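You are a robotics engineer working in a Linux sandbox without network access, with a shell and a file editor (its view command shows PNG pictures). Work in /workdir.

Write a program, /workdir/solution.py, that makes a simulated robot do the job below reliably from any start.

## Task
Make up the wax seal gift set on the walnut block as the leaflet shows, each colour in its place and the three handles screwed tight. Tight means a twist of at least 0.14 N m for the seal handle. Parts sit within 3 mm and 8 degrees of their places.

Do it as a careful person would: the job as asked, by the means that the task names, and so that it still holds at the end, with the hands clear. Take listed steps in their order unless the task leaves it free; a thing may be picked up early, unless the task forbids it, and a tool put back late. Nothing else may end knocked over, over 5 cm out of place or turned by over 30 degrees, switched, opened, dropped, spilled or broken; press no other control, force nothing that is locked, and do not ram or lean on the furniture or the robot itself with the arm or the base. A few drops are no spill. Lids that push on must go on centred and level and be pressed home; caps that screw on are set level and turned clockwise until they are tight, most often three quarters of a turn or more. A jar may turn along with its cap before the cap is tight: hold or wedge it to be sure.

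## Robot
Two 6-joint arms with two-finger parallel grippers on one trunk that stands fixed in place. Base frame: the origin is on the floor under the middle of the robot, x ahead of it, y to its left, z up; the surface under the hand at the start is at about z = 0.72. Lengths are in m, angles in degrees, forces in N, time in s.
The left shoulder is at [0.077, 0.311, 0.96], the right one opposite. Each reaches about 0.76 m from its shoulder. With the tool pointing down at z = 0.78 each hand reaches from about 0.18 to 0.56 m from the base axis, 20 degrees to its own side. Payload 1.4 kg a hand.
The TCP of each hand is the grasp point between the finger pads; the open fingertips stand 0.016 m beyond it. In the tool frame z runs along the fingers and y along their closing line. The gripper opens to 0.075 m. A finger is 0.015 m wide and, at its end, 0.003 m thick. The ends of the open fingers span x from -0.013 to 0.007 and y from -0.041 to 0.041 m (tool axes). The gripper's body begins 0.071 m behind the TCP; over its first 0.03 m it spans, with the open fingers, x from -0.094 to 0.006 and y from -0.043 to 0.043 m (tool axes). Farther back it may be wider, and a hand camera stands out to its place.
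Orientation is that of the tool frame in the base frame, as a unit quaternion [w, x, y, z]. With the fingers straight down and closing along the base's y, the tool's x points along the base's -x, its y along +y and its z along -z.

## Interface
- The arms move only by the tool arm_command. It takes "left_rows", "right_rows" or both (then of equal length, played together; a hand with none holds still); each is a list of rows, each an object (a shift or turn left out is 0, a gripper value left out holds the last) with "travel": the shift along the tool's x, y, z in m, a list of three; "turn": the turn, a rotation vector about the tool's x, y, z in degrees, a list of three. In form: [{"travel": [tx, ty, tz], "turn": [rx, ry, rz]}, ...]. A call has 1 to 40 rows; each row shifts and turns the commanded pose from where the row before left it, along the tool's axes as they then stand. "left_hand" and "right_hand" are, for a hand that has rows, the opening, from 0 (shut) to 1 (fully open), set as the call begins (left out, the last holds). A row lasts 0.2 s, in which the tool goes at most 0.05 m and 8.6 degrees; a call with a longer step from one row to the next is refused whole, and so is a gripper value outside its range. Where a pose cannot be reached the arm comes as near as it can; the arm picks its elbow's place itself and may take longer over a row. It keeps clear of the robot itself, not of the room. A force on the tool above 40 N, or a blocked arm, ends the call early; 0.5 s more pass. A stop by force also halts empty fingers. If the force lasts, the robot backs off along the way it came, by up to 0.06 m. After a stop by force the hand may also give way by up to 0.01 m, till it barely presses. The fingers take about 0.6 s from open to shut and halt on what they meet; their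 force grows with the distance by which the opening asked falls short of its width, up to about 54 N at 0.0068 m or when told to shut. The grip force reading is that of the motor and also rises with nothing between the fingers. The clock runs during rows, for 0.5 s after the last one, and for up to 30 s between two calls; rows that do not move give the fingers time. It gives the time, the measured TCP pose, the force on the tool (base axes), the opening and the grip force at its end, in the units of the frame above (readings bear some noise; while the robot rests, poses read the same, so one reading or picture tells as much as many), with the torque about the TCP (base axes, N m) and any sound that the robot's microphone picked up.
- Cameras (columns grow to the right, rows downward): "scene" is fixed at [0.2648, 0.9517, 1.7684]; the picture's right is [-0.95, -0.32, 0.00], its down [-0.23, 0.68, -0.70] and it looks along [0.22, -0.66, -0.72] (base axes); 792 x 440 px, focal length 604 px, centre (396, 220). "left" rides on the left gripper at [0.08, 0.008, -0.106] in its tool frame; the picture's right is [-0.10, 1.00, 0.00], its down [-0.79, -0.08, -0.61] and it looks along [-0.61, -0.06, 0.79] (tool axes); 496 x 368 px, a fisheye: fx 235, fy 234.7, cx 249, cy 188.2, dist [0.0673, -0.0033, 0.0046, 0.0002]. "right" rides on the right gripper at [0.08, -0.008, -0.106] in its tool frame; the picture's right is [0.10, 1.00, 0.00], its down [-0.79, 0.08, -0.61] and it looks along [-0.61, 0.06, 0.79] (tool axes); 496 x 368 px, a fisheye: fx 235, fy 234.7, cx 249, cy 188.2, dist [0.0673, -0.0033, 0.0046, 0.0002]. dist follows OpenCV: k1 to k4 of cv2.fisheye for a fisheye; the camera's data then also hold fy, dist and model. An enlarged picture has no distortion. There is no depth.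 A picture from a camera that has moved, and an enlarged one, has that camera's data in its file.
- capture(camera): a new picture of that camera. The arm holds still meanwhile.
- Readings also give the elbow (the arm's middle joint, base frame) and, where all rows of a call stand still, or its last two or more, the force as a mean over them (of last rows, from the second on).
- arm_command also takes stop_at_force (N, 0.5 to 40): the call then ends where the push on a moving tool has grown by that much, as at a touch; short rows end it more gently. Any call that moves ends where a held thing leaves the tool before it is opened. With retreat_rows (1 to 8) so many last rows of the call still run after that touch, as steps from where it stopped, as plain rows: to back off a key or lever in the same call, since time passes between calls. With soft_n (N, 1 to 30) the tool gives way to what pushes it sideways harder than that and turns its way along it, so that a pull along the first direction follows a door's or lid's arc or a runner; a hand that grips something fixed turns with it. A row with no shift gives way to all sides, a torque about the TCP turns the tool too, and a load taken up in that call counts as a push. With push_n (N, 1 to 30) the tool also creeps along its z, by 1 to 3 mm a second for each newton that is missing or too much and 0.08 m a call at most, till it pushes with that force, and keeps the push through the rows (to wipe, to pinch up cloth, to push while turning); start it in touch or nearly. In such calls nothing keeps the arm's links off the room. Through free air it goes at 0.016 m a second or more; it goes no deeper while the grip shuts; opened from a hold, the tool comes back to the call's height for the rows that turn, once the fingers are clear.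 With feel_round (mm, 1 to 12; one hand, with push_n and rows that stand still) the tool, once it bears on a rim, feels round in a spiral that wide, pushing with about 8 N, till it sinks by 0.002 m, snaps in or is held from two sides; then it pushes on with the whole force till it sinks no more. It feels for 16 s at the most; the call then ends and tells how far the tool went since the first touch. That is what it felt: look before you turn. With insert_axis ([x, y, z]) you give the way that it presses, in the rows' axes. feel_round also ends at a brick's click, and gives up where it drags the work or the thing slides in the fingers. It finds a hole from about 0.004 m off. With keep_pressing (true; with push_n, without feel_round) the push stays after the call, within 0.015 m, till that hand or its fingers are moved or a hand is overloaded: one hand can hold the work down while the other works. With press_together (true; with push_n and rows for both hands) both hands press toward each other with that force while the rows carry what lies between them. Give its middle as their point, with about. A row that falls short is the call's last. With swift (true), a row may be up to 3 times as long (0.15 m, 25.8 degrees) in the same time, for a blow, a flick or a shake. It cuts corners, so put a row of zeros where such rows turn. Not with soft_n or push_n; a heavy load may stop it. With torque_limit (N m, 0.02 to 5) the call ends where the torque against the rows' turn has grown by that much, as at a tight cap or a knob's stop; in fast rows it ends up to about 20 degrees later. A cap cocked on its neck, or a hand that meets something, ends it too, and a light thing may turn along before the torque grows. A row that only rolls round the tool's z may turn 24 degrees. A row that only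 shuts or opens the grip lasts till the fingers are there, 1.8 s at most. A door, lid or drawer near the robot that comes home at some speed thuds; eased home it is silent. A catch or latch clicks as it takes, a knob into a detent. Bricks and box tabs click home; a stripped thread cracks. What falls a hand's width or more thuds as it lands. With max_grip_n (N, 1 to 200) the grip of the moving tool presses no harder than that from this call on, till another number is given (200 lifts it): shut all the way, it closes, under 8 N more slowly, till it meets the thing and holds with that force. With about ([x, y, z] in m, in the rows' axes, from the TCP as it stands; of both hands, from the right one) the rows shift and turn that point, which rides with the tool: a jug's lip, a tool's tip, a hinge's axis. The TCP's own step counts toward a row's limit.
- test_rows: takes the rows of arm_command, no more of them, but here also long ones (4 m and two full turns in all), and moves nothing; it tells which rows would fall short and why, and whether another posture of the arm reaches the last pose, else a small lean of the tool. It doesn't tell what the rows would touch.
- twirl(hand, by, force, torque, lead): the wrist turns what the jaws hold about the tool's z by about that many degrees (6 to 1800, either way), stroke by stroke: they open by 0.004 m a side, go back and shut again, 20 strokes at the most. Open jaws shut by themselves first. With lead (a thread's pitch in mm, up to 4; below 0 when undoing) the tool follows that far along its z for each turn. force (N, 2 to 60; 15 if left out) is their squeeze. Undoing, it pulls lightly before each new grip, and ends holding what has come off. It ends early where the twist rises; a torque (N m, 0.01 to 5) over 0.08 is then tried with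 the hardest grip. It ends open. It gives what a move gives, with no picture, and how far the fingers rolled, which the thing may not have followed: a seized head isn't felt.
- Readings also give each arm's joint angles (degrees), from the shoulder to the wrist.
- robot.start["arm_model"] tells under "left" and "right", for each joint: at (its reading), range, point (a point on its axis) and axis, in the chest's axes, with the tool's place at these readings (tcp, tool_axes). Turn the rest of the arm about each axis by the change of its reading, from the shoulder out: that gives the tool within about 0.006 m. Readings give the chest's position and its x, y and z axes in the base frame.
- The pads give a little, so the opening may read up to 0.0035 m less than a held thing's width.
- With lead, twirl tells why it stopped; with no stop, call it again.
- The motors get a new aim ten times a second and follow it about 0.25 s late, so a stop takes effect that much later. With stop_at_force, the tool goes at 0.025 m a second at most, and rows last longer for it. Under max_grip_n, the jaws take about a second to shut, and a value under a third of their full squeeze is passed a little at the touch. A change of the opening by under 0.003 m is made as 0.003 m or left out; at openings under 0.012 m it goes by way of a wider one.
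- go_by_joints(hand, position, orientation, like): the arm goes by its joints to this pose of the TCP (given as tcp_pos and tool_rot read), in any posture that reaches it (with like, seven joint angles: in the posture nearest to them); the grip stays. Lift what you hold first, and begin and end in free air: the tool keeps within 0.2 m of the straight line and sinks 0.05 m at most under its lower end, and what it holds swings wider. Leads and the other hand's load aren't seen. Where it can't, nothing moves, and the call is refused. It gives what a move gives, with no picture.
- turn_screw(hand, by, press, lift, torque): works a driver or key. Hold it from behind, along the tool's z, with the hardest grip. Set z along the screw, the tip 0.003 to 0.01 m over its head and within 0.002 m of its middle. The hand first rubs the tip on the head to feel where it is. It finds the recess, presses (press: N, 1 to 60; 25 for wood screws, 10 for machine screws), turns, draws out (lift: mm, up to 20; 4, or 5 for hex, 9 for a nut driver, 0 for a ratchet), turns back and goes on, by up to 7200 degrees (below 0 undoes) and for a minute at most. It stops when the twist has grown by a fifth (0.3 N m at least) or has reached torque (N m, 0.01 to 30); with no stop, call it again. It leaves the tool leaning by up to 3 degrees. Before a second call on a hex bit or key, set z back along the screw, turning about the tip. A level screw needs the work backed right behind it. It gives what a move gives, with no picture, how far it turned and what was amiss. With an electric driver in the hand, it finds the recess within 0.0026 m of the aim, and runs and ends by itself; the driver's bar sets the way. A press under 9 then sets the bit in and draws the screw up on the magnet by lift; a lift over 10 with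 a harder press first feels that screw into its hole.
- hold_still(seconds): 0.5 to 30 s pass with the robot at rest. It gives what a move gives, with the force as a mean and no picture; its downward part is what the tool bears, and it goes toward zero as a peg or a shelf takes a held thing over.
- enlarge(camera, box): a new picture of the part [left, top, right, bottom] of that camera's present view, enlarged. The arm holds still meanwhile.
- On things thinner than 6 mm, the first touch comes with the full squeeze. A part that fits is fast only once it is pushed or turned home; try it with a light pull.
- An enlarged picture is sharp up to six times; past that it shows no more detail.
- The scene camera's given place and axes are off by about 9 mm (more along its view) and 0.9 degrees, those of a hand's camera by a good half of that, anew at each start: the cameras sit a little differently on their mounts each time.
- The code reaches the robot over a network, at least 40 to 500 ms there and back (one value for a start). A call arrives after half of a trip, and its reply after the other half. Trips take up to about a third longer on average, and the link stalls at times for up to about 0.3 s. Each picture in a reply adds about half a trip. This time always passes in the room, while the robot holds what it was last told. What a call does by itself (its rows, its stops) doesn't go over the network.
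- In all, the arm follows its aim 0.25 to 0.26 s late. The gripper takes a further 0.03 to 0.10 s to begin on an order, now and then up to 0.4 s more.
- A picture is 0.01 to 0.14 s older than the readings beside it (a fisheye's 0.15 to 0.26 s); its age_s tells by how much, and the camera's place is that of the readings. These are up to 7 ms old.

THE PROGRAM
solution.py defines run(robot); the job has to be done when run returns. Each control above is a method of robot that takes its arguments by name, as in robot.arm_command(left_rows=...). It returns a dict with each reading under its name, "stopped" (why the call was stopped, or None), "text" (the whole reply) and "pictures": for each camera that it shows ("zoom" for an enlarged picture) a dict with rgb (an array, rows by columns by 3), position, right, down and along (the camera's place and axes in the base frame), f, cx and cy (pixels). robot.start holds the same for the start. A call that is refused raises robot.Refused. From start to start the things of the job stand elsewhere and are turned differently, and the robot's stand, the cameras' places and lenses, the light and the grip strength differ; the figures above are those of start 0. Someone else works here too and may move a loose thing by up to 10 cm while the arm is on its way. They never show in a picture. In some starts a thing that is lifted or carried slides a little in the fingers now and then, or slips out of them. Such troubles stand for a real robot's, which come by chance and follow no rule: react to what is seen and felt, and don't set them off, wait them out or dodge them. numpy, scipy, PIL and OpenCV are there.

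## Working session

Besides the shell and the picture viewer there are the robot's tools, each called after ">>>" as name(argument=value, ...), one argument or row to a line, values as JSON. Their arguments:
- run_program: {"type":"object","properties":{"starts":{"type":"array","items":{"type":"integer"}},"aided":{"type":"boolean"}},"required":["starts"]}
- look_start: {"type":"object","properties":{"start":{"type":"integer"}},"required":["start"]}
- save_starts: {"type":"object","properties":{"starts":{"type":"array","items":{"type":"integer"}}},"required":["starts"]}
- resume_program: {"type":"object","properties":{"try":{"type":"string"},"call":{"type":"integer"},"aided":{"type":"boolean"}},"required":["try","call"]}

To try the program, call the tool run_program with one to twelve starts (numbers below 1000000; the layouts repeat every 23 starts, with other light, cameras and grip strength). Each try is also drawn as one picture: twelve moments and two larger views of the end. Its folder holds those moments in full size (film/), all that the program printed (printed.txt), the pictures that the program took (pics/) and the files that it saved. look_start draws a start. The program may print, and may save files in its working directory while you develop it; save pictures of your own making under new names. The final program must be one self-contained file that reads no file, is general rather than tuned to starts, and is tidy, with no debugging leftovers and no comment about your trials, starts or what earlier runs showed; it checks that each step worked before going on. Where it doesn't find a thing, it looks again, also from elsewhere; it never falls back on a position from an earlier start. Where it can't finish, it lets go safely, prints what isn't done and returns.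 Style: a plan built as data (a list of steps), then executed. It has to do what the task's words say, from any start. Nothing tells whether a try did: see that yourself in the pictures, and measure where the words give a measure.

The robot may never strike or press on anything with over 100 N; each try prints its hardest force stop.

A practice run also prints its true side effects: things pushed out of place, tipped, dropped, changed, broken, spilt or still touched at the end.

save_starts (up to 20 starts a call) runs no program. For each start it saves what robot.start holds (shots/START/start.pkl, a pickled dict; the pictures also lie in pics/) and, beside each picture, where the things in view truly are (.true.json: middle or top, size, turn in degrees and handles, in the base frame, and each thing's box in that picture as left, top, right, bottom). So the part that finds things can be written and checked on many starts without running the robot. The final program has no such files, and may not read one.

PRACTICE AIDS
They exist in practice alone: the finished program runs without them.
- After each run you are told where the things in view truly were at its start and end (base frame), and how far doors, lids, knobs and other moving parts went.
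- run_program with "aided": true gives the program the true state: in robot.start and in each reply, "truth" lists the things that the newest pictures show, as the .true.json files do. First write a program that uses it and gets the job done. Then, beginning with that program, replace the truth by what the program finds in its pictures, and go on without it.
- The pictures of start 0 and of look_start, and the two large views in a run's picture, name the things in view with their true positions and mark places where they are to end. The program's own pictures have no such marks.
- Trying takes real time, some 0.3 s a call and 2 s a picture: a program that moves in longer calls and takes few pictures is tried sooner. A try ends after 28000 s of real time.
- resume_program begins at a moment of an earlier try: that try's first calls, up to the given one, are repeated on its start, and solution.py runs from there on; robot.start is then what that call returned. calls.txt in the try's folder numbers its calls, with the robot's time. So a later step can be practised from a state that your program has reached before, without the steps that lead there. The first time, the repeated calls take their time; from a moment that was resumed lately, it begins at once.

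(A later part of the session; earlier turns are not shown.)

```bash
cd /workdir/dev; cat see.py plan.py
```

```text
# ---------------------------------------------------------------- finding things

NEAREST = 0.02


@dataclass(eq=False)
class Sighting:
    part: Part
    pose: np.ndarray
    score: float
    distance: float


def middle_of(part, T):
    return apply(T, part.form.shape.middle)


def nearest_turn(form, goal, T):
    return max(goal @ form.turns, key=lambda G: (G[:3, :3] * T[:3, :3]).sum())


def attitude(form, up, yaw, middle=(0, 0, 0)):
    """The pose of a part with its middle at a place and one of its directions pointing up."""
    return shift(middle) @ turn(Z * yaw) @ turn(swing(up, Z)) @ shift(-form.shape.middle)


def silhouette(view, things, size=None, corner=0, scale=1):
    mask = np.zeros(size or view.rgb.shape[:2], np.uint8)
    for shape, T in things:
        for solid in shape.solids:
            points = apply(T, solid.corners)
            if ((points - view.eye) @ view.pose[:3, 2]).min() < NEAREST:
                points = apply(T, spread(*solid.ends, 0.01)[0])
                points = points[(points - view.eye) @ view.pose[:3, 2] > NEAREST]
            if len(points):
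                pixels = (view.pixels(points) - corner) * scale
                cv2.fillConvexPoly(mask, cv2.convexHull(np.int32(np.rint(8 * pixels))), 1, shift=3)
    return mask.astype(np.float32)


def grown(mask, pixels):
    disc = cv2.getStructuringElement(cv2.MORPH_ELLIPSE, (2 * int(abs(pixels) + 0.5) + 1,) * 2)
    return (cv2.dilate if pixels > 0 else cv2.erode)(mask, disc)


def search_block(view, middle):
    """The poses near a place at which pale pockets in a green frame match the picture best."""
    step, half, reach = 4, np.array([23, 37]), 85
    pockets, top, border = np.zeros((3, *(2 * half[::-1] + 1)), np.float32)
    for place, outline in POCKETS.values():
        cv2.fillPoly(pockets, [np.int32(8 * ((outline(0) + place) / step + half))], 1, shift=3)
    cv2.fillPoly(top, [np.int32(rectangle(145, 255) / step + half)], 1)
    cv2.polylines(border, [np.int32(rectangle(162, 272) / step + half)], True, 1, 3)
    pattern = np.dstack([pockets / pockets.sum() - (top - pockets) / (top - pockets).sum(), border / border.sum()])
    signs = np.dstack([view.likeness("pale"), view.likeness("green")])
    grid = np.dstack(np.meshgrid(*[np.arange(-reach, reach + 1) * step * MM] * 2, [0]))
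    found = []
    for pitch, yaw in product((-6, -3, 0, 3, 6), range(0, 360, 5)):
        T = turn(view.pose[:3, 0] * pitch, view.eye) @ shift(middle) @ turn(Z * yaw)
        pixels = view.pixels(apply(T, grid))
        score = cv2.matchTemplate(sample(signs, pixels) * view.shows(pixels)[..., None], pattern, cv2.TM_CCORR)
        _, best, _, (i, j) = cv2.minMaxLoc(score)
        found.append((best, T @ shift(grid[j + half[1], i + half[0]])))
    return [T for _, T in sorted(found, key=lambda f: -f[0])[:8]]


def guesses(view, form, spot, evidence, earlier):
    """Poses near a spot at which a part, lying as it did earlier or another way, covers the evidence well."""
    cell, inner, outer = form.shape.radius / 16, 22, 36
    scale, centre = length(spot - view.eye) / view.f / cell, view.pixels(spot)
    pixels = centre + np.dstack(np.meshgrid(*[np.arange(-outer, outer + 1)] * 2)) / scale
    patch = sample(evidence, pixels) * view.shows(pixels, 0)
    sight, tries, kept = unit(spot - view.eye), [], []
    poses = [shift(spot - apply(T, form.shape.middle)) @ T for T in earlier]
    poses += [attitude(form, up, yaw, spot) for up, yaw in product(form.rests + form.leanings, range(0, 360, form.yaw_step))]
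    for i, T in enumerate(poses):
        mask = silhouette(view, [(form.skin, T)], (2 * inner + 1,) * 2, centre - inner / scale, scale)
        _, cover, _, place = cv2.minMaxLoc(cv2.matchTemplate(patch, mask, cv2.TM_CCORR))
        tries.append((cover * (1.05 if i < len(earlier) else form.usual(T) ** 0.5), T, place))
    tries.sort(key=lambda t: -t[0])
    for cover, T, place in tries:
        if len(kept) == form.guesses or (kept and cover < 0.7 * tries[0][0]):
            break
        if all(form.apart(T, other) > 20 for other in kept):
            ray = view.rays(centre + (np.array(place) + inner - outer) / scale)
            kept.append(shift(view.eye + ray * ((spot - view.eye) @ sight) / (ray @ sight) - spot) @ T)
    return kept


def landed(view, part, T):
    """The poses along the line of sight at which a part touches the ground, the nearest to the given one first."""
    sight = unit(middle_of(part, T) - view.eye)
    ahead = FOOTING.landings(apply(T, part.form.shape.surface), sight, np.arange(-80, 80, 0.5) * MM)
    return [shift(sight * d) @ T for d in sorted(ahead, key=abs)] or [T]


def judge(view, part, T, like, clear, blockers):
    """Fits a part to the picture and rates how well its edges, its colour and its footing agree."""
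    form, sight = part.form, middle_of(part, T) - view.eye
    distance, sight = length(sight), unit(sight)
    level = np.ptp(SURFACE.heights[SURFACE.cells(apply(T, form.shape.surface))]) < MM
    tilt = 2 if level and form.lean(T) < 1 else 8
    slack = (3 + 25 * distance * length(sight[:2]) / abs(sight[2])) / abs(sight[2])
    span = max(4.0, 3 * MM * view.f / distance)
    T, edges = fit(view, form.shape, T, [tilt, tilt, 8], 2.5 * np.eye(3) + np.outer(sight, sight) * slack / 2,
                   blockers, view.outline(part.colour), span)
    mask = silhouette(view, [(form.skin, T)])
    beside = grown(mask, span) * (1 - grown(silhouette(view, [(form.shape, T)]), 1)) * (4 if part.colour == "white" else 1)
    covered = (mask * like).sum()
    colour = covered / (covered + (mask * (1 - like) * clear).sum() + (beside * like).sum() + 1)
    whole = min(1, 1.3 * covered / (mask.sum() + 1)) * view.shows(view.pixels(apply(T, form.shape.corners))).mean()
    lacking = landed(view, part, T)[0][:3, 3] - T[:3, 3]
    footing = 0.5 + 0.5 / (1 + (length(lacking) / MM / slack / 2) ** 2)
    footing *= np.interp(form.lean(T), [4, 10], [1, 0.7 if level else 1]) * np.interp(-sight[2], [0.2, 0.4], [0.3, 1])
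    T = shift(lacking * np.interp(distance, [0.12, 0.3], [0.5, 1])) @ T
    return Sighting(part, T, edges * colour * np.sqrt(whole) * footing * form.usual(T), distance)


def colour_map(view, colour, faded):
    """How much each pixel looks like a part of this colour, given what of the fixture lies behind it."""
    like = view.likeness(colour, faded)
    if colour == "green":
        rim = silhouette(view, [(Shape(FRAME), HERE)]) * (1 - silhouette(view, [(Shape(BLOCK), HERE)]))
        return like * (1 - 0.5 * grown(rim, 4))
    if colour == "white":
        return like * (1 - 0.5 * grown(silhouette(view, [(FLOORS, HERE)]), 5))
    if colour == "gold":
        dull = np.clip(6 * (view.tone[..., 2] - 0.3), 0, 1) * (abs(view.tone[..., 1] - 0.35) < 0.3)
        return np.maximum(like, dull * (1 - grown(silhouette(view, [(FIXTURE, HERE)]), 4)))
    return like


def identify(view, parts, spot, like, clear, blockers, earlier):
    """The best account of a patch of colour: one of some parts, as it was seen earlier or in a new pose."""
    earlier = [s for s in earlier if s.part in parts and length(middle_of(s.part, s.pose) - spot) < 0.06
               and silhouette(view, [(s.part.form.shape, s.pose)], (1, 1), view.pixels(spot)).any()]
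    starts = [(s.part, s.pose) for s in earlier]
    starts += [(part, T) for part in parts
               for guess in guesses(view, part.form, spot, like - (1 - like) * clear, [s.pose for s in earlier if s.part is part])
               for T in landed(view, part, guess)]
    best = None
    while starts:
        new = max((judge(view, part, T, like, clear, blockers) for part, T in starts), key=lambda s: s.score)
        if best and new.score < best.score + 0.02:
            break
        best, starts = new, [(new.part, new.pose @ slide) for slide in new.part.form.slides]
    return best


def detect(view, parts, blockers, earlier):
    """The parts that show in a picture."""
    found, blockers = [], list(blockers)
    taken = grown(silhouette(view, blockers), 2)
    for colour in dict.fromkeys(part.colour for part in parts):
        vivid, like = (colour_map(view, colour, faded) * (1 - taken) for faded in (False, True))
        left = grown(grown(np.uint8(vivid > 0.6), -3), 3)
        while left.any():
            _, labels, stats, centres = cv2.connectedComponentsWithStats(left)
            blob = 1 + stats[1:, cv2.CC_STAT_AREA].argmax()
            ray = view.rays(centres[blob])
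            distance = min(GROUND.landings((view.eye - 8 * MM * Z)[None], ray, np.arange(0.04, 1, MM)), default=1)
            spot, area = view.eye + distance * ray, stats[blob, cv2.CC_STAT_AREA] * (distance / view.f / MM) ** 2
            fitting = [p for p in parts if p.colour == colour and 0.12 * (p.form.shape.radius / MM) ** 2 < area < 4000]
            on_table = -0.34 < spot[0] < 0.3 and abs(spot[1]) < 0.56
            best = on_table and identify(view, fitting, spot, like, 1 - taken, blockers + [(RAISED, HERE)], earlier)
            if best and best.score > 0.15:
                found.append(best)
                blockers.append((best.part.form.shape, best.pose))
                mask = grown(silhouette(view, blockers[-1:]), MM * view.f / distance)
                taken, like = np.maximum(taken, mask), like * (1 - mask)
                left = grown(grown(left * np.uint8(1 - mask), -3), 3)
            else:
                left[labels == blob] = 0
    return found


def refit(view, part, T, blockers, turns, shifts, pivot=None, starts=(HERE,)):
    """The pose of a part that is known to be about somewhere, and how well it fits."""
    span, blockers = MM * view.f / length(middle_of(part, T) - view.eye), blockers + [(RAISED, HERE)]

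    def best_from(poses, spans):
        return max((fit(view, part.form.shape, P, turns, shifts, blockers, view.outline(part.colour), span * mm, T, pivot)
                    for P, mm in product(poses, spans)), key=lambda f: f[1])

    found, _ = best_from([start @ T for start in starts], (1.5, 4))
    return best_from([found @ slide for slide in [HERE, *part.form.slides]], (1, 2.5))


def in_fingers(view, part, T, tool, blockers):
    """The pose of a held part and how well it fits. That it has swung or slid is believed only if that fits better."""
    closing, pads = tool[:3, 1], apply(tool, 10 * MM * Z)
    across, spin = np.outer(closing, closing), np.outer(T[:3, 2], T[:3, 2])
    freedom = 1.5 * np.eye(3) + 7 * (across + spin), 3 * np.eye(3) - 2 * across, apply(inv(T), pads)
    kept = refit(view, part, T, blockers, *freedom)
    if kept[1] > 0.55:
        return kept
    slides = [shift(tool[:3, :3] @ [x * MM, 0, z * MM]) @ turn(closing * swung, pads)
              for x, z in ((0, 0), (7, 0), (-7, 0), (0, 6)) for swung in (0, 15, -15)]
    slid = refit(view, part, T, blockers, *freedom, slides)
    return slid if slid[1] > kept[1] + 0.12 else kept


def astray(view, form, T, goal):
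    """How far the corners of a part seem from their places at the most; depth, which shows less well, counts less."""
    corners = apply(T, form.shape.corners)
    off, sight = corners - apply(nearest_turn(form, goal, T), form.shape.corners), unit(corners - view.eye)
    return length(off - 0.5 * sight * (off * sight).sum(1, keepdims=True)).max()


class Landmarks:
    """The edges that a picture should show of the fixture and of the parts that are in their places."""
    middle = np.zeros(3)

    def __init__(self, view, placed, blockers, gap):
        found, fixture = [], (FIXTURE, HERE)
        for thing in [fixture, *placed]:
            shape, T = thing
            points, along, pale = shape.edges(apply(inv(T), view.eye), gap)
            points, along = apply(T, points), along @ T[:3, :3].T
            keep = view.shows(view.pixels(points)) & ((points[:, 2] > 0.5 * MM) | (thing is fixture))
            keep[keep] = ~view.hidden(points[keep], blockers + [other for other in placed if other is not thing])
            found.append((points[keep], along[keep], pale[keep] & (thing is fixture)))
        self.found = [np.concatenate(x) for x in zip(*found)]

    def edges(self, eye, gap):
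        return self.found


def localise(view, tool, point, placed, blockers):
    """The tool's pose as the set in a picture tells it, and how much of the block's top (0 to 1) bears that out."""
    top = ring(np.array(list(product(range(-70, 71, 10), range(-125, 126, 10)))), 0) * MM
    shown = (view.shows(view.pixels(top)) & ~view.hidden(top, blockers)).mean()
    if shown < 0.08:
        return tool, 0.0
    span, pale = MM * view.f / length(point - view.eye), view.likeness("pale")
    marks = Landmarks(view, placed, blockers, 5 * MM / span)
    starts = [(0, 0, 1.5), (0, 0, 4), *ring(polygon(6, 4), 2)]
    T, score = max((fit(view, marks, shift(view.pose[:3, :2] @ [x, y] * MM), 0.8, 3, [], pale, max(3, span * mm), HERE, tool[:3, 3])
                    for x, y, mm in starts), key=lambda f: f[1])
    return inv(T) @ tool, shown * (score > 0.3)


# ---------------------------------------------------------------- planning

MARGINS = (0, 1, 3, 7, 14)
NARROW_GAP = 3 * MM
HOVER = 45 * MM
SET_DOWN, MAKESHIFT, RAKING = 4.0, 3.0, 14.0


def gripper_points():
    """Points on the gripper, their margins' grades, and how far each moves along y with the opening and the grip."""
    rows = []
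    for shape, side in ((FINGERS[-1], -0.5), (FINGERS[1], 0.5), (BODY, 0)):
        grade = 1 + (shape.surface[:, 2] < 4 * MM) + (shape.surface[:, 2] < -25 * MM)
        cells = np.round(shape.surface / np.array([0, 3.5, 7, 18])[grade, None] / MM)
        for i in np.unique(np.c_[cells, grade], axis=0, return_index=True)[1]:
            rows += [(*shape.surface[i], grade[i], side, 0)] + [(*shape.surface[i], 1, 0, side)] * int(grade[i] == 1)
    return np.array(rows)


GRIPPER = gripper_points()


class Obstacles:
    """The things on the table, each layer with a wider margin round them."""

    def __init__(self, things):
        self.relief = Relief(things, GROUND.heights)
        self.layers = np.array([self.relief.widened(mm).heights + mm * MM for mm in MARGINS])

    def touches(self, points, layer, allowed=0.0):
        return (points[..., 2] + allowed < self.layers[(layer, *self.relief.cells(points))]).any(-1)

    def crowding(self, T, opening, width):
        """A cost for tool poses: 0 with ample room, more as the gripper nears things, infinite where it meets them."""
        points = GRIPPER[:, :3] + Y * (np.outer(opening, GRIPPER[:, 4]) + np.outer(width, GRIPPER[:, 5]))[..., None]
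        points = points @ T[:, :3, :3].transpose(0, 2, 1) + T[:, None, :3, 3]
        grade = GRIPPER[:, 3].astype(int)
        near_leaflet = (points[..., 0] - 0.4 * (points[..., 2] - TABLE) - 0.15).max(1).clip(0, 0.1)
        yielding = np.outer((opening - width) * T[:, 2, 1], -GRIPPER[:, 4]).clip(0, 5 * MM)
        return np.where(self.touches(points, 0, 0.5 * MM + yielding), np.inf,
                        3 * self.touches(points, grade) + 0.7 * self.touches(points, grade + 1) + 10 * near_leaflet)

    def effort(self, hand, poses, opening, width):
        """A cost for tool poses that also counts how hard they are to reach."""
        T = poses.reshape(-1, 4, 4)
        opening, width = (np.broadcast_to(v, poses.shape[:-2]).ravel() for v in (opening, width))
        cost = np.full(len(T), np.inf)
        open_to = np.flatnonzero((T[:, 2, :3] @ BODY.corners.T).min(1) + T[:, 2, 3] > TABLE)
        room = np.minimum(hand.room(T[open_to]) - 8 * abs(T[open_to, 2, 1]), hand.room(hovering(T[open_to], HOVER)) + 3)
        open_to, room = open_to[room > 7], room[room > 7]
        cost[open_to] = np.interp(room, [7, 12, 20, 45], [4, 2, 0.6, 0])
        across = -SIDE[hand.name] * apply(inv(hand.base), T[:, :3, 3])[:, 1]
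        cost += np.interp(across, [0.05, 0.15, 0.25], [0, 1, 30])
        cost += np.interp(abs(T[:, 2, 1]), [0, 0.25, 0.5, 0.7, 0.8, 0.95], [0, 0.1, 0.9, 2.9, 8, 25])
        for i in np.array_split(open_to, len(open_to) // 500 + 1):
            cost[i] += self.crowding(T[i], opening[i], width[i])
        return cost.reshape(poses.shape[:-2])

    def risk(self, hand, path, opening):
        """A cost for leading the gripper and its load along a path."""
        points = GRIPPER[:, :3] + Y * (opening * GRIPPER[:, 4:5] + hand.width * GRIPPER[:, 5:6])
        if hand.load:
            points = np.r_[points, apply(inv(hand.load.hold), hand.load.part.form.shape.surface)]
        poses = np.array([hand.pose] + [T for A, B in zip([hand.pose] + path, path) for T in between(A, B, 0.01, 3)])
        points = points @ poses[:, :3, :3].transpose(0, 2, 1) + poses[:, None, :3, 3]
        return (10 * self.touches(points, 2) + self.touches(points, 4, -15 * MM)).sum() + 0.05 * len(poses)

    def risk_at(self, T, opening):
        return self.touches(apply(T, GRIPPER[:, :3] + Y * opening * GRIPPER[:, 4:].sum(1, keepdims=True)), 4, -15 * MM)

    def is_free(self, spot, radius):
        low, high = (self.relief.cells(spot + d) for d in (-radius, radius))
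        return self.relief.heights[low[0]:high[0], low[1]:high[1]].max() < TABLE + MM


def hovering(T, height):
    """Tool poses drawn back upward, without moving toward either finger."""
    closing, back = T[..., :3, 1], T.copy()
    back[..., :3, 3] += height * unit(Z - closing * closing[..., 2:])
    return back


def remote(hands, point):
    return min(length(hand.outward(point)) for hand in hands) > 0.64


@cache
def grips(form):
    """The tool's poses on a part: the ways to hold it, and the ways to take it that lead to them."""
    holds, takes, finger = [], [], FINGERS[1].surface
    for pinch in form.pinches:
        for lean in pinch.angles:
            local = tool_pose([0, 0, 0], 0, lean) @ shift(-PADS if pinch.depth is None else np.array([-0.5, 0, -12.5]) * MM)
            if pinch.depth is not None:
                x, _, z = apply(local, finger).T
                local = shift(-Z * (z[abs(x) < 13 * MM].min() + pinch.depth * MM)) @ local
            width, cost = pinch.width * MM, pinch.cost + (pinch.depth is not None) * ((lean - 15) / 75) ** 2
            ways = [(0, pinch.gap * MM, 0), (0, NARROW_GAP, 0.8)]
            ways += [(skew, NARROW_GAP + abs(skew) / 8 * MM, abs(skew) / 8) for skew in (-24, -12, 12, 24) if pinch.yields]
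            for skew, gap, extra in ways:
                askew = turn(X * skew, -Z * (pinch.depth or 0) * MM / 2)
                takes.append((pinch.place @ askew @ local, width + 2 * gap, cost + extra, len(holds)))
            holds.append((pinch.place @ local, width, cost))
    return [np.array(column) for column in zip(*holds)], [np.array(column) for column in zip(*takes)]


Take = namedtuple("Take", "hand grip hold opening width cost makeshift")
Rake = namedtuple("Rake", "hand grip path opening cost")


class Route:
    """How a part gets to its goal: straight, or by being set down on the table and taken anew."""

    def __init__(self, form, goal, hands, obstacles=None):
        self.form, self.goal, self.hands, self.obstacles = form, goal, hands, obstacles
        (self.holds, self.widths, self.hold_costs), self.takes = grips(form)

    def placing(self, hand, poses, holds, widths):
        """The cost of each hold on the part at each pose, for each of its turns."""
        tools = self.form.turns[:, None] @ holds
        costs = [self.obstacles.effort(hand, T @ tools, widths + 2 * NARROW_GAP, widths) for T in poses.reshape(-1, 4, 4)]
        return np.reshape(costs, poses.shape[:-2] + tools.shape[:2])

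    def arriving(self, hand, holds, widths, height=0):
        """The same at the goal, where it also counts whether the camera has a good view."""
        eyes = (self.goal @ self.form.turns[:, None] @ holds @ hand.mount)[..., :3, 3]
        steep = unit(eyes - self.goal[:3, 3])[..., 2]
        poor_view = np.interp(steep, [0.15, 0.4, 0.9, 1], [2.5, 0, 0, 1.5])
        return self.placing(hand, shift(height * Z) @ self.goal, holds, widths) + poor_view

    @cached_property
    def stops(self):
        """Poses in which to let go over free spots of the table; the first of each row is where the part settles."""
        form, stops = self.form, []
        for y in (-0.28, -0.14, 0, 0.14, 0.28):
            spots = [apply(self.hands[0].base, [x, y + aside, 0]) for x in (0.36, 0.32, 0.28) for aside in (0, 0.04, -0.04)]
            spot = next((s for s in spots if self.obstacles.is_free(s, form.shape.radius + 0.025)), None)
            for up, yaw in product(form.rests[:form.stable] if spot is not None else [], range(0, 360, 20)):
                T = attitude(form, up, yaw, spot)
                if all(form.apart(T, row[0]) > 5 or length(T[:2, 3] - row[0][:2, 3]) > 0.1 for row in stops[-36:]):
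                    row = [T @ turn(tip * (up is form.rests[0]), form.shape.middle) for tip in [0 * X] + form.tips]
                    stops.append([shift(Z * (TABLE + (3 if i else 0.5) * MM - apply(P, form.shape.corners)[:, 2].min())) @ P
                                  for i, P in enumerate(row)])
        return np.array(stops).reshape(-1, 1 + len(form.tips), 4, 4)

    def letting_go(self, hand, holds, widths):
        tipped = (np.arange(self.stops.shape[1]) > 0)[:, None, None]
        return self.placing(hand, self.stops, holds, widths) + tipped + SET_DOWN

    @cached_property
    def direct(self):
        return {hand: np.where(self.hold_costs < MAKESHIFT, self.arriving(hand, self.holds, self.widths).min(0), np.inf)
                for hand in self.hands}

    @cached_property
    def onward(self):
        """The cost that remains from each hold, and from each stop."""
        letting = {hand: self.letting_go(hand, self.holds, self.widths).min(2) for hand in self.hands}
        from_hold = dict(self.direct)
        for _ in range(3):
            from_stop = np.min([(letting[hand][:, 0] - SET_DOWN + self.hold_costs + from_hold[hand]).min(1)
                                for hand in self.hands], 0)
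            for hand in self.hands:
                by_stop = (letting[hand].min(1) + from_stop[:, None]).min(0, initial=np.inf)
                from_hold[hand] = np.minimum(self.direct[hand], by_stop)
        return from_hold, from_stop

    def take(self, T, surcharge):
        """The best way to take the part where it lies, or to rake it first. surcharge adds to the cost of a hand's poses."""
        poses, openings, costs, hold = self.takes
        on_part = self.form.turns[:, None] @ poses
        taking = {hand: self.obstacles.effort(hand, T @ on_part, openings, self.widths[hold]) + costs
                  + surcharge(hand, T @ on_part) for hand in self.hands}

        def best(remaining):
            hand = min(self.hands, key=lambda h: (taking[h] + remaining[h][hold]).min())
            total = taking[hand] + remaining[hand][hold]
            k, i = np.unravel_index(total.argmin(), total.shape)
            return total[k, i], Take(hand, on_part[k, i], self.form.turns[k] @ self.holds[hold[i]], openings[i],
                                     self.widths[hold[i]], taking[hand][k, i], self.hold_costs[hold[i]] >= MAKESHIFT)

        total, take = best(self.direct)
        if total > SET_DOWN + 1.5:
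            total, take = best(self.onward[0])
        take = take if total < np.inf else take._replace(cost=np.inf)
        if total == np.inf or remote(self.hands, apply(T, self.form.shape.middle)):
            return min(take, self.rake(T), key=lambda way: way.cost)
        return take

    def rake(self, T):
        """The best way to lay shut fingers flat over the crest of a far part and roll it nearer."""
        surface, relief = apply(T, self.form.shape.surface), Relief([(self.form.shape, T)])
        crest = surface[surface[:, 2] > surface[:, 2].max() - 2 * MM].mean(0)
        overlaps, fingers, rakes = np.arange(-4, 27, 3) * MM, np.r_[FINGERS[-1].surface, FINGERS[1].surface], []
        for hand, aside, lean, roll in product(self.hands, range(-12, 13, 4), (56, 62, 68, 72), (-90, 90)):
            out = hand.outward(crest)
            flat = tool_pose(crest, bearing(out) + aside, lean) @ turn(Z * roll) @ shift(-16 * MM * Z)
            poses = np.array([shift(unit(out) * overlap) @ flat for overlap in overlaps])
            poses[:, 2, 3] -= [relief.gap(apply(P, fingers)).min() + 8 * MM for P in poses]
            blocked = self.obstacles.touches(surface - unit(out) * (overlaps - overlaps[0])[:, None, None], 4, (MARGINS[4] + 3) * MM)
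            costs = RAKING + np.interp(hand.room(poses), [2.5, 15], [1.5, 0], left=np.inf) - overlaps / (6 * MM) + 6 * blocked
            costs += self.obstacles.crowding(poses, *np.zeros((2, len(poses)))) / 2 + abs(unit(out) @ T[:3, 2])
            k = 2 + costs[2:].argmin()
            path = [inv(T) @ shift(unit(out) * (overlaps[i] - overlaps[k])) @ poses[i] for i in range(k, -1, -1)]
            rakes.append(Rake(hand, path[0], path, 0, costs[k]))
        return min(rakes, key=lambda r: r.cost)

    def put(self, hand, hold, width, makeshift):
        """Where to bring the part as it is held: a pose or None, and whether that is the goal, which a makeshift hold rules out."""
        holds, widths = hold[None], np.array([width])
        at_goal = self.arriving(hand, holds, widths, 3 * MM)[:, 0] + (np.inf if makeshift else 0)
        best = at_goal.min(), self.goal @ self.form.turns[at_goal.argmin()], True
        if best[0] > SET_DOWN + 1 and len(self.stops):
            total = self.letting_go(hand, holds, widths)[..., 0] + self.onward[1].clip(0, 50)[:, None, None]
            stop, tip, k = np.unravel_index(total.argmin(), total.shape)
            best = min(best, (total.min(), self.stops[stop, tip] @ self.form.turns[k], False), key=lambda b: b[0])
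        return best[1] if best[0] < np.inf else None, best[2]
```

```bash
cd /workdir/dev; sed -n 1,260p work.py
```

```text
# ---------------------------------------------------------------- the work

LIKELY, CLOSE = 0.25, 0.3
ON_STUD, SCREWED_HOME, STUD_TOP = 21 * MM, 16 * MM, 25 * MM
PRESS = 5 * MM
STROKE_OPENING, STROKE_GRIP, STROKE_PACE, TWIST = 43 * MM, 45, 6, 0.2


def seat_of(pocket):
    return shift(np.r_[np.array(POCKETS[pocket][0]) * MM, -POCKET_DEPTH])


def highest_corner(form, T, goal):
    """How far the underside of a part is above where it belongs, at the most."""
    home = apply(nearest_turn(form, goal, T), form.shape.corners)
    return (apply(T, form.shape.corners) - home)[home[:, 2] < goal[2, 3] + MM, 2].max()


def spiral(radius):
    """Level shifts that wind outward to a radius in mm."""
    return [0.24 * MM * a * np.array([np.cos(a), np.sin(a), 0]) for a in np.sqrt(np.arange(0, (radius / 0.24) ** 2, 11))]


def resting_pose(hand):
    return hand.base @ tool_pose([0.3, 0.45 * SIDE[hand.name], 0.96])


class Bench:
    """The two hands, and what they know of the things on the table."""

    def __init__(self, robot):
        self.hands = [Hand(robot, name) for name in SIDE]
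        self.sightings, self.placed, self.upset, self.failed_grips = [], {}, set(), []

    def fixed(self, but=()):
        return [(PARTS[name].form.shape, T) for name, T in self.placed.items() if name not in but]

    def loose(self, but=None):
        return [(s.part.form.shape, s.pose) for s in self.sightings if s is not but and s.score > LIKELY]

    def things(self):
        return self.fixed() + self.loose()

    # Getting about

    def travel(self, hand, T, opening=None):
        """Brings a hand to a pose, with the other hand out of the way."""
        for other in self.hands:
            if other is not hand:
                self.park(other)
        self.fly(hand, T, opening)

    def fly(self, hand, T, opening=None):
        """Moves as high over the things as it has to."""
        obstacles, hand.error = Obstacles(self.things()), np.zeros((2, 3))
        paths = [hand.arc(*[shift(Z * max(0, level - P[2, 3])) @ P for P in (hand.pose, T)], T)
                 for level in (-1, 0.06, 0.1, 0.14, 0.19)]
        hand.follow(min(paths, key=lambda path: obstacles.risk(hand, path, max(opening or 0, hand.width))), opening=opening)

    def park(self, hand):
        if not hand.parked:
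            self.fly(hand, resting_pose(hand))
            hand.parked = True

    def withdraw(self, hand):
        up = hovering(hand.pose, HOVER)
        hand.move(up if hand.room(up) > 5 else hand.pose @ shift(-HOVER * Z))

    # Looking

    def observe(self, hand, point, radius, doubtful=(), anchor=True):
        """Takes a picture, and corrects the hand's pose by the block and the parts that are surely in their places."""
        view, sure = hand.look(point, radius), [name for name in self.placed if name not in doubtful]
        blockers = hand.gripper() + hand.carried() + self.loose() + self.fixed(but=sure)
        tool, shown = localise(view, hand.pose, point, self.fixed(but=doubtful), blockers)
        if shown:
            hand.correct(tool, anchor and shown > 0.25)
            view.pose = tool @ hand.mount
        return view

    def search(self, hand, point, radius):
        """Looks for loose parts round a point and brings the sightings up to date."""
        view, blockers = self.observe(hand, point, radius), hand.gripper() + self.fixed()
        found = detect(view, [p for p in PARTS.values() if p.name not in self.placed], blockers, self.sightings)

        def in_plain_view(s):
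            corners = apply(s.pose, s.part.form.shape.corners)
            return (length(corners - view.eye).max() < CLOSE + 0.05 and view.shows(view.pixels(corners), 15).all()
                    and view.hidden(corners + 4 * MM * Z, blockers + [(RAISED, HERE)]).mean() < 0.2)

        def worth(s):
            return s.score / (s.distance + 0.3)

        self.sightings = [s for s in self.sightings if not in_plain_view(s)]
        for new in found:
            rivals = [s for s in self.sightings if s not in found and s.part.colour == new.part.colour
                      and length(middle_of(s.part, s.pose) - middle_of(new.part, new.pose))
                      < 0.55 * (s.part.form.shape.radius + new.part.form.shape.radius)]
            if all(worth(new) > 0.8 * worth(s) for s in rivals):
                self.sightings = [s for s in self.sightings if s not in rivals] + [new]
        return found

    def face(self, point, distance, aside=0):
        """Brings the hand that has the best view of a point there."""
        things, options = self.fixed() + [(RAISED, HERE)], []
        things = [(shape, T) for shape, T in things if shape.distance(apply(inv(T), point)) > 0]
        obstacles = Obstacles(self.things())
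        for hand in self.hands:
            across = max(0, -SIDE[hand.name] * apply(inv(hand.base), point)[1])
            for cost, T in hand.vantages(point, distance, aside):
                eye = (T @ hand.mount)[:3, 3]
                cost += any(shape.entry(apply(inv(P), eye), apply(inv(P), point[None])) < 0.9 for shape, P in things)
                cost += 10 * obstacles.risk_at(T, hand.width) + 0.3 * hand.parked + 3 * across
                options.append((cost, hand, T))
        if not options:
            return None
        _, hand, T = min(options, key=lambda o: o[0])
        self.travel(hand, T)
        return hand

    def look_at(self, point, distance, radius, aside=0):
        hand = self.face(point, distance, aside)
        return self.search(hand, point, radius) if hand else []

    def take_bearings(self, hand, point, distance, aside):
        """Searches a picture for the whole block, and tells whether the hand has learnt from it."""
        for _, T in hand.vantages(point, distance, aside)[:1]:
            hand.follow(hand.arc(T))
            view = hand.look(point, 0.19)
            block, score = max((fit(view, FIXTURE, T, 3, 10, hand.gripper(), view.likeness("pale"), 14)
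                                for T in search_block(view, point)), key=lambda f: f[1])
            if score > 0.45 and (not hand.anchors or alike(block, HERE, 60, 12)):
                tool = inv(block) @ hand.pose
                if not hand.anchors:
                    hand.base = inv(shift(block[:3, 3]) @ turn(Z * bearing(block[:3, 0])))
                hand.correct(tool, anchor=True)
                hand.error = np.zeros((2, 3))
                return True
        return False

    def find_block(self):
        """Each hand finds how its camera sits, and sees the block from several sides."""
        for hand in self.hands:
            hand.follow(hand.arc(resting_pose(hand)), opening=FULL_OPENING)
        for hand in self.hands:
            calibrated = bool(hand.anchors) or hand.calibrate()
            for x, y, aside in ((0.54, 0.03, 0), (0.54, 0.03, 20), (0.5, 0.2, 0), (0.5, -0.12, 0), (0.38, 0.03, 0)):
                point = np.array([x, y * SIDE[hand.name], 0.72 - TABLE])
                if not calibrated:
                    hand.follow(hand.arc(tool_pose([0.35, point[1] + 0.15 * SIDE[hand.name], 0.96], aside)))
                    calibrated = hand.calibrate()
                if calibrated and not hand.anchors:
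                    self.take_bearings(hand, point, 0.42, aside)
            if not hand.anchors:
                raise Setback("the block was not found")
            for distance, aside in ((0.32, 35), (0.32, -35), (0.25, 0)):
                self.take_bearings(hand, np.zeros(3), distance, aside * SIDE[hand.name])
            self.park(hand)

    def survey(self, aside=0):
        for x, y in ((0.11, 0.13), (0.11, 0.39), (-0.16, 0.39), (-0.16, 0.13),
                     (-0.16, -0.13), (-0.16, -0.39), (0.11, -0.39), (0.11, -0.13)):
            self.look_at(np.array([x, y, -15 * MM]), 0.36, 0.165, aside)

    def find(self, part):
        """Looks closely wherever a part may be, from several sides, till it is seen well."""
        for aside, enough in ((0, 0.38), (35, 0.32), (-35, 0.26)):
            tried = []
            if aside:
                self.survey(aside / 2)
            for _ in range(5):
                leads = [s for s in self.sightings if s.part.colour == part.colour
                         and all(length(middle_of(s.part, s.pose) - p) > 0.03 for p in tried)]
                if not leads:
                    break
                lead = max(leads, key=lambda s: s.score + 1 if s.part is part else s.distance - s.score)
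                spot = middle_of(lead.part, lead.pose)
                found = self.look_at(spot, 0.2, 0.06 if lead.score > LIKELY else 0.12, aside)
                good = [s for s in found if s.part is part and s.score > enough]
                if good:
                    return max(good, key=lambda s: s.score)
                near = [s for s in found if s.part.colour == part.colour and length(middle_of(s.part, s.pose) - spot) < 0.03]
                if not any(s.score > LIKELY for s in near):
                    self.look_at(spot, 0.34, 0.17, aside)
                tried.append(spot)
        raise Setback(f"the {part.name} was not found")

    def watch(self, hand, point=None):
        """Looks how the part sits in the fingers, and tells its pose."""
        part, hold, _ = hand.load
        point = middle_of(part, hand.pose @ inv(hold)) if point is None else point
        view = self.observe(hand, point, part.form.shape.radius + 0.03)
        T, score = in_fingers(view, part, hand.pose @ inv(hold), hand.pose, hand.gripper() + self.fixed())
        if score < 0.22:
            raise Setback(f"the {part.name} does not show in the fingers")
        hand.load = hand.load._replace(hold=inv(T) @ hand.pose)
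        return T

    def sits(self, view, hand, name, slack=0):
        """Whether a picture shows a part where it was put."""
        part, goal = PARTS[name], self.placed[name]
        T, score = refit(view, part, goal, hand.gripper() + self.fixed([name]), 3, [1.5, 1.5, 3])
        return score > 0.3 and astray(view, part.form, T, goal) < part.form.play + slack

    def amiss(self, *names, slack=0):
        """The parts that are not in their places, after looks from other sides too where that is in doubt."""
        places = {name: middle_of(PARTS[name], self.placed[name]) for name in names if name in self.placed}
        amiss = []
        for half in (-1, 1):
            doubtful = [name for name in places if places[name][1] * half > 0]
            for aside in (0, 35, -35):
                middle = np.mean([places[name] for name in doubtful], 0) if doubtful else None
                if doubtful and (hand := self.face(middle, 0.24, aside)):
                    view = self.observe(hand, middle, 0.085, doubtful)
                    doubtful = [name for name in doubtful if not self.sits(view, hand, name, slack)]
            amiss += doubtful
        return amiss

    def check(self, *names):
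        """A part that is out of place counts as loose again; a handle, or a die under one, as not yet tight."""
        amiss = self.amiss(*names)
        for name, T in [(name, self.placed[name]) for name in amiss]:
            handles = {other for other, P in self.placed.items() if PARTS[other].form is HANDLE and length(P[:2, 3] - T[:2, 3]) < 0.01}
            self.upset |= handles
            if not handles:
                self.lose(PARTS[name], T)
        if amiss:
            raise Setback(f"not in place: {', '.join(amiss)}")

    def lose(self, part, T):
        """Notes where to look first for a part that is loose."""
        self.placed.pop(part.name, None)
        self.upset.add(part.name)
        middle = middle_of(part, T)
        self.sightings.append(Sighting(part, shift(Z * min(0, 0.03 - GROUND.gap(middle))) @ T, LIKELY, CLOSE))

    # Handling

    def approach(self, part, goal):
        """Brings an open hand over a part, ready for a grip from which there is a way to the goal."""
        seen, hand, route = self.find(part), None, Route(part.form, goal, self.hands)
        for _ in range(6):
            def surcharge(candidate, T):
                failed = sum(3.0 * alike(T, other, 25, 25) for other in self.failed_grips)
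                return failed - (0 if candidate is not hand else 1.5 * alike(hovering(T, HOVER), hand.pose, 20, 14))

            route.obstacles = Obstacles(self.fixed() + self.loose(but=seen))
            take = route.take(seen.pose, surcharge)
            if take.cost == np.inf:
                raise Setback(f"there is no way to grip the {part.name}")
            over = hovering(seen.pose @ take.grip, HOVER)
            if take.hand is hand and alike(over, hand.pose, 20, 14):
                return take, seen, route
            hand = take.hand
            self.travel(hand, over, take.opening)
            found = self.search(hand, middle_of(part, seen.pose), 0.075)
            found = [s for s in found if s.part is part and s.score > max(LIKELY, 0.5 * seen.score)]
            if found:
```

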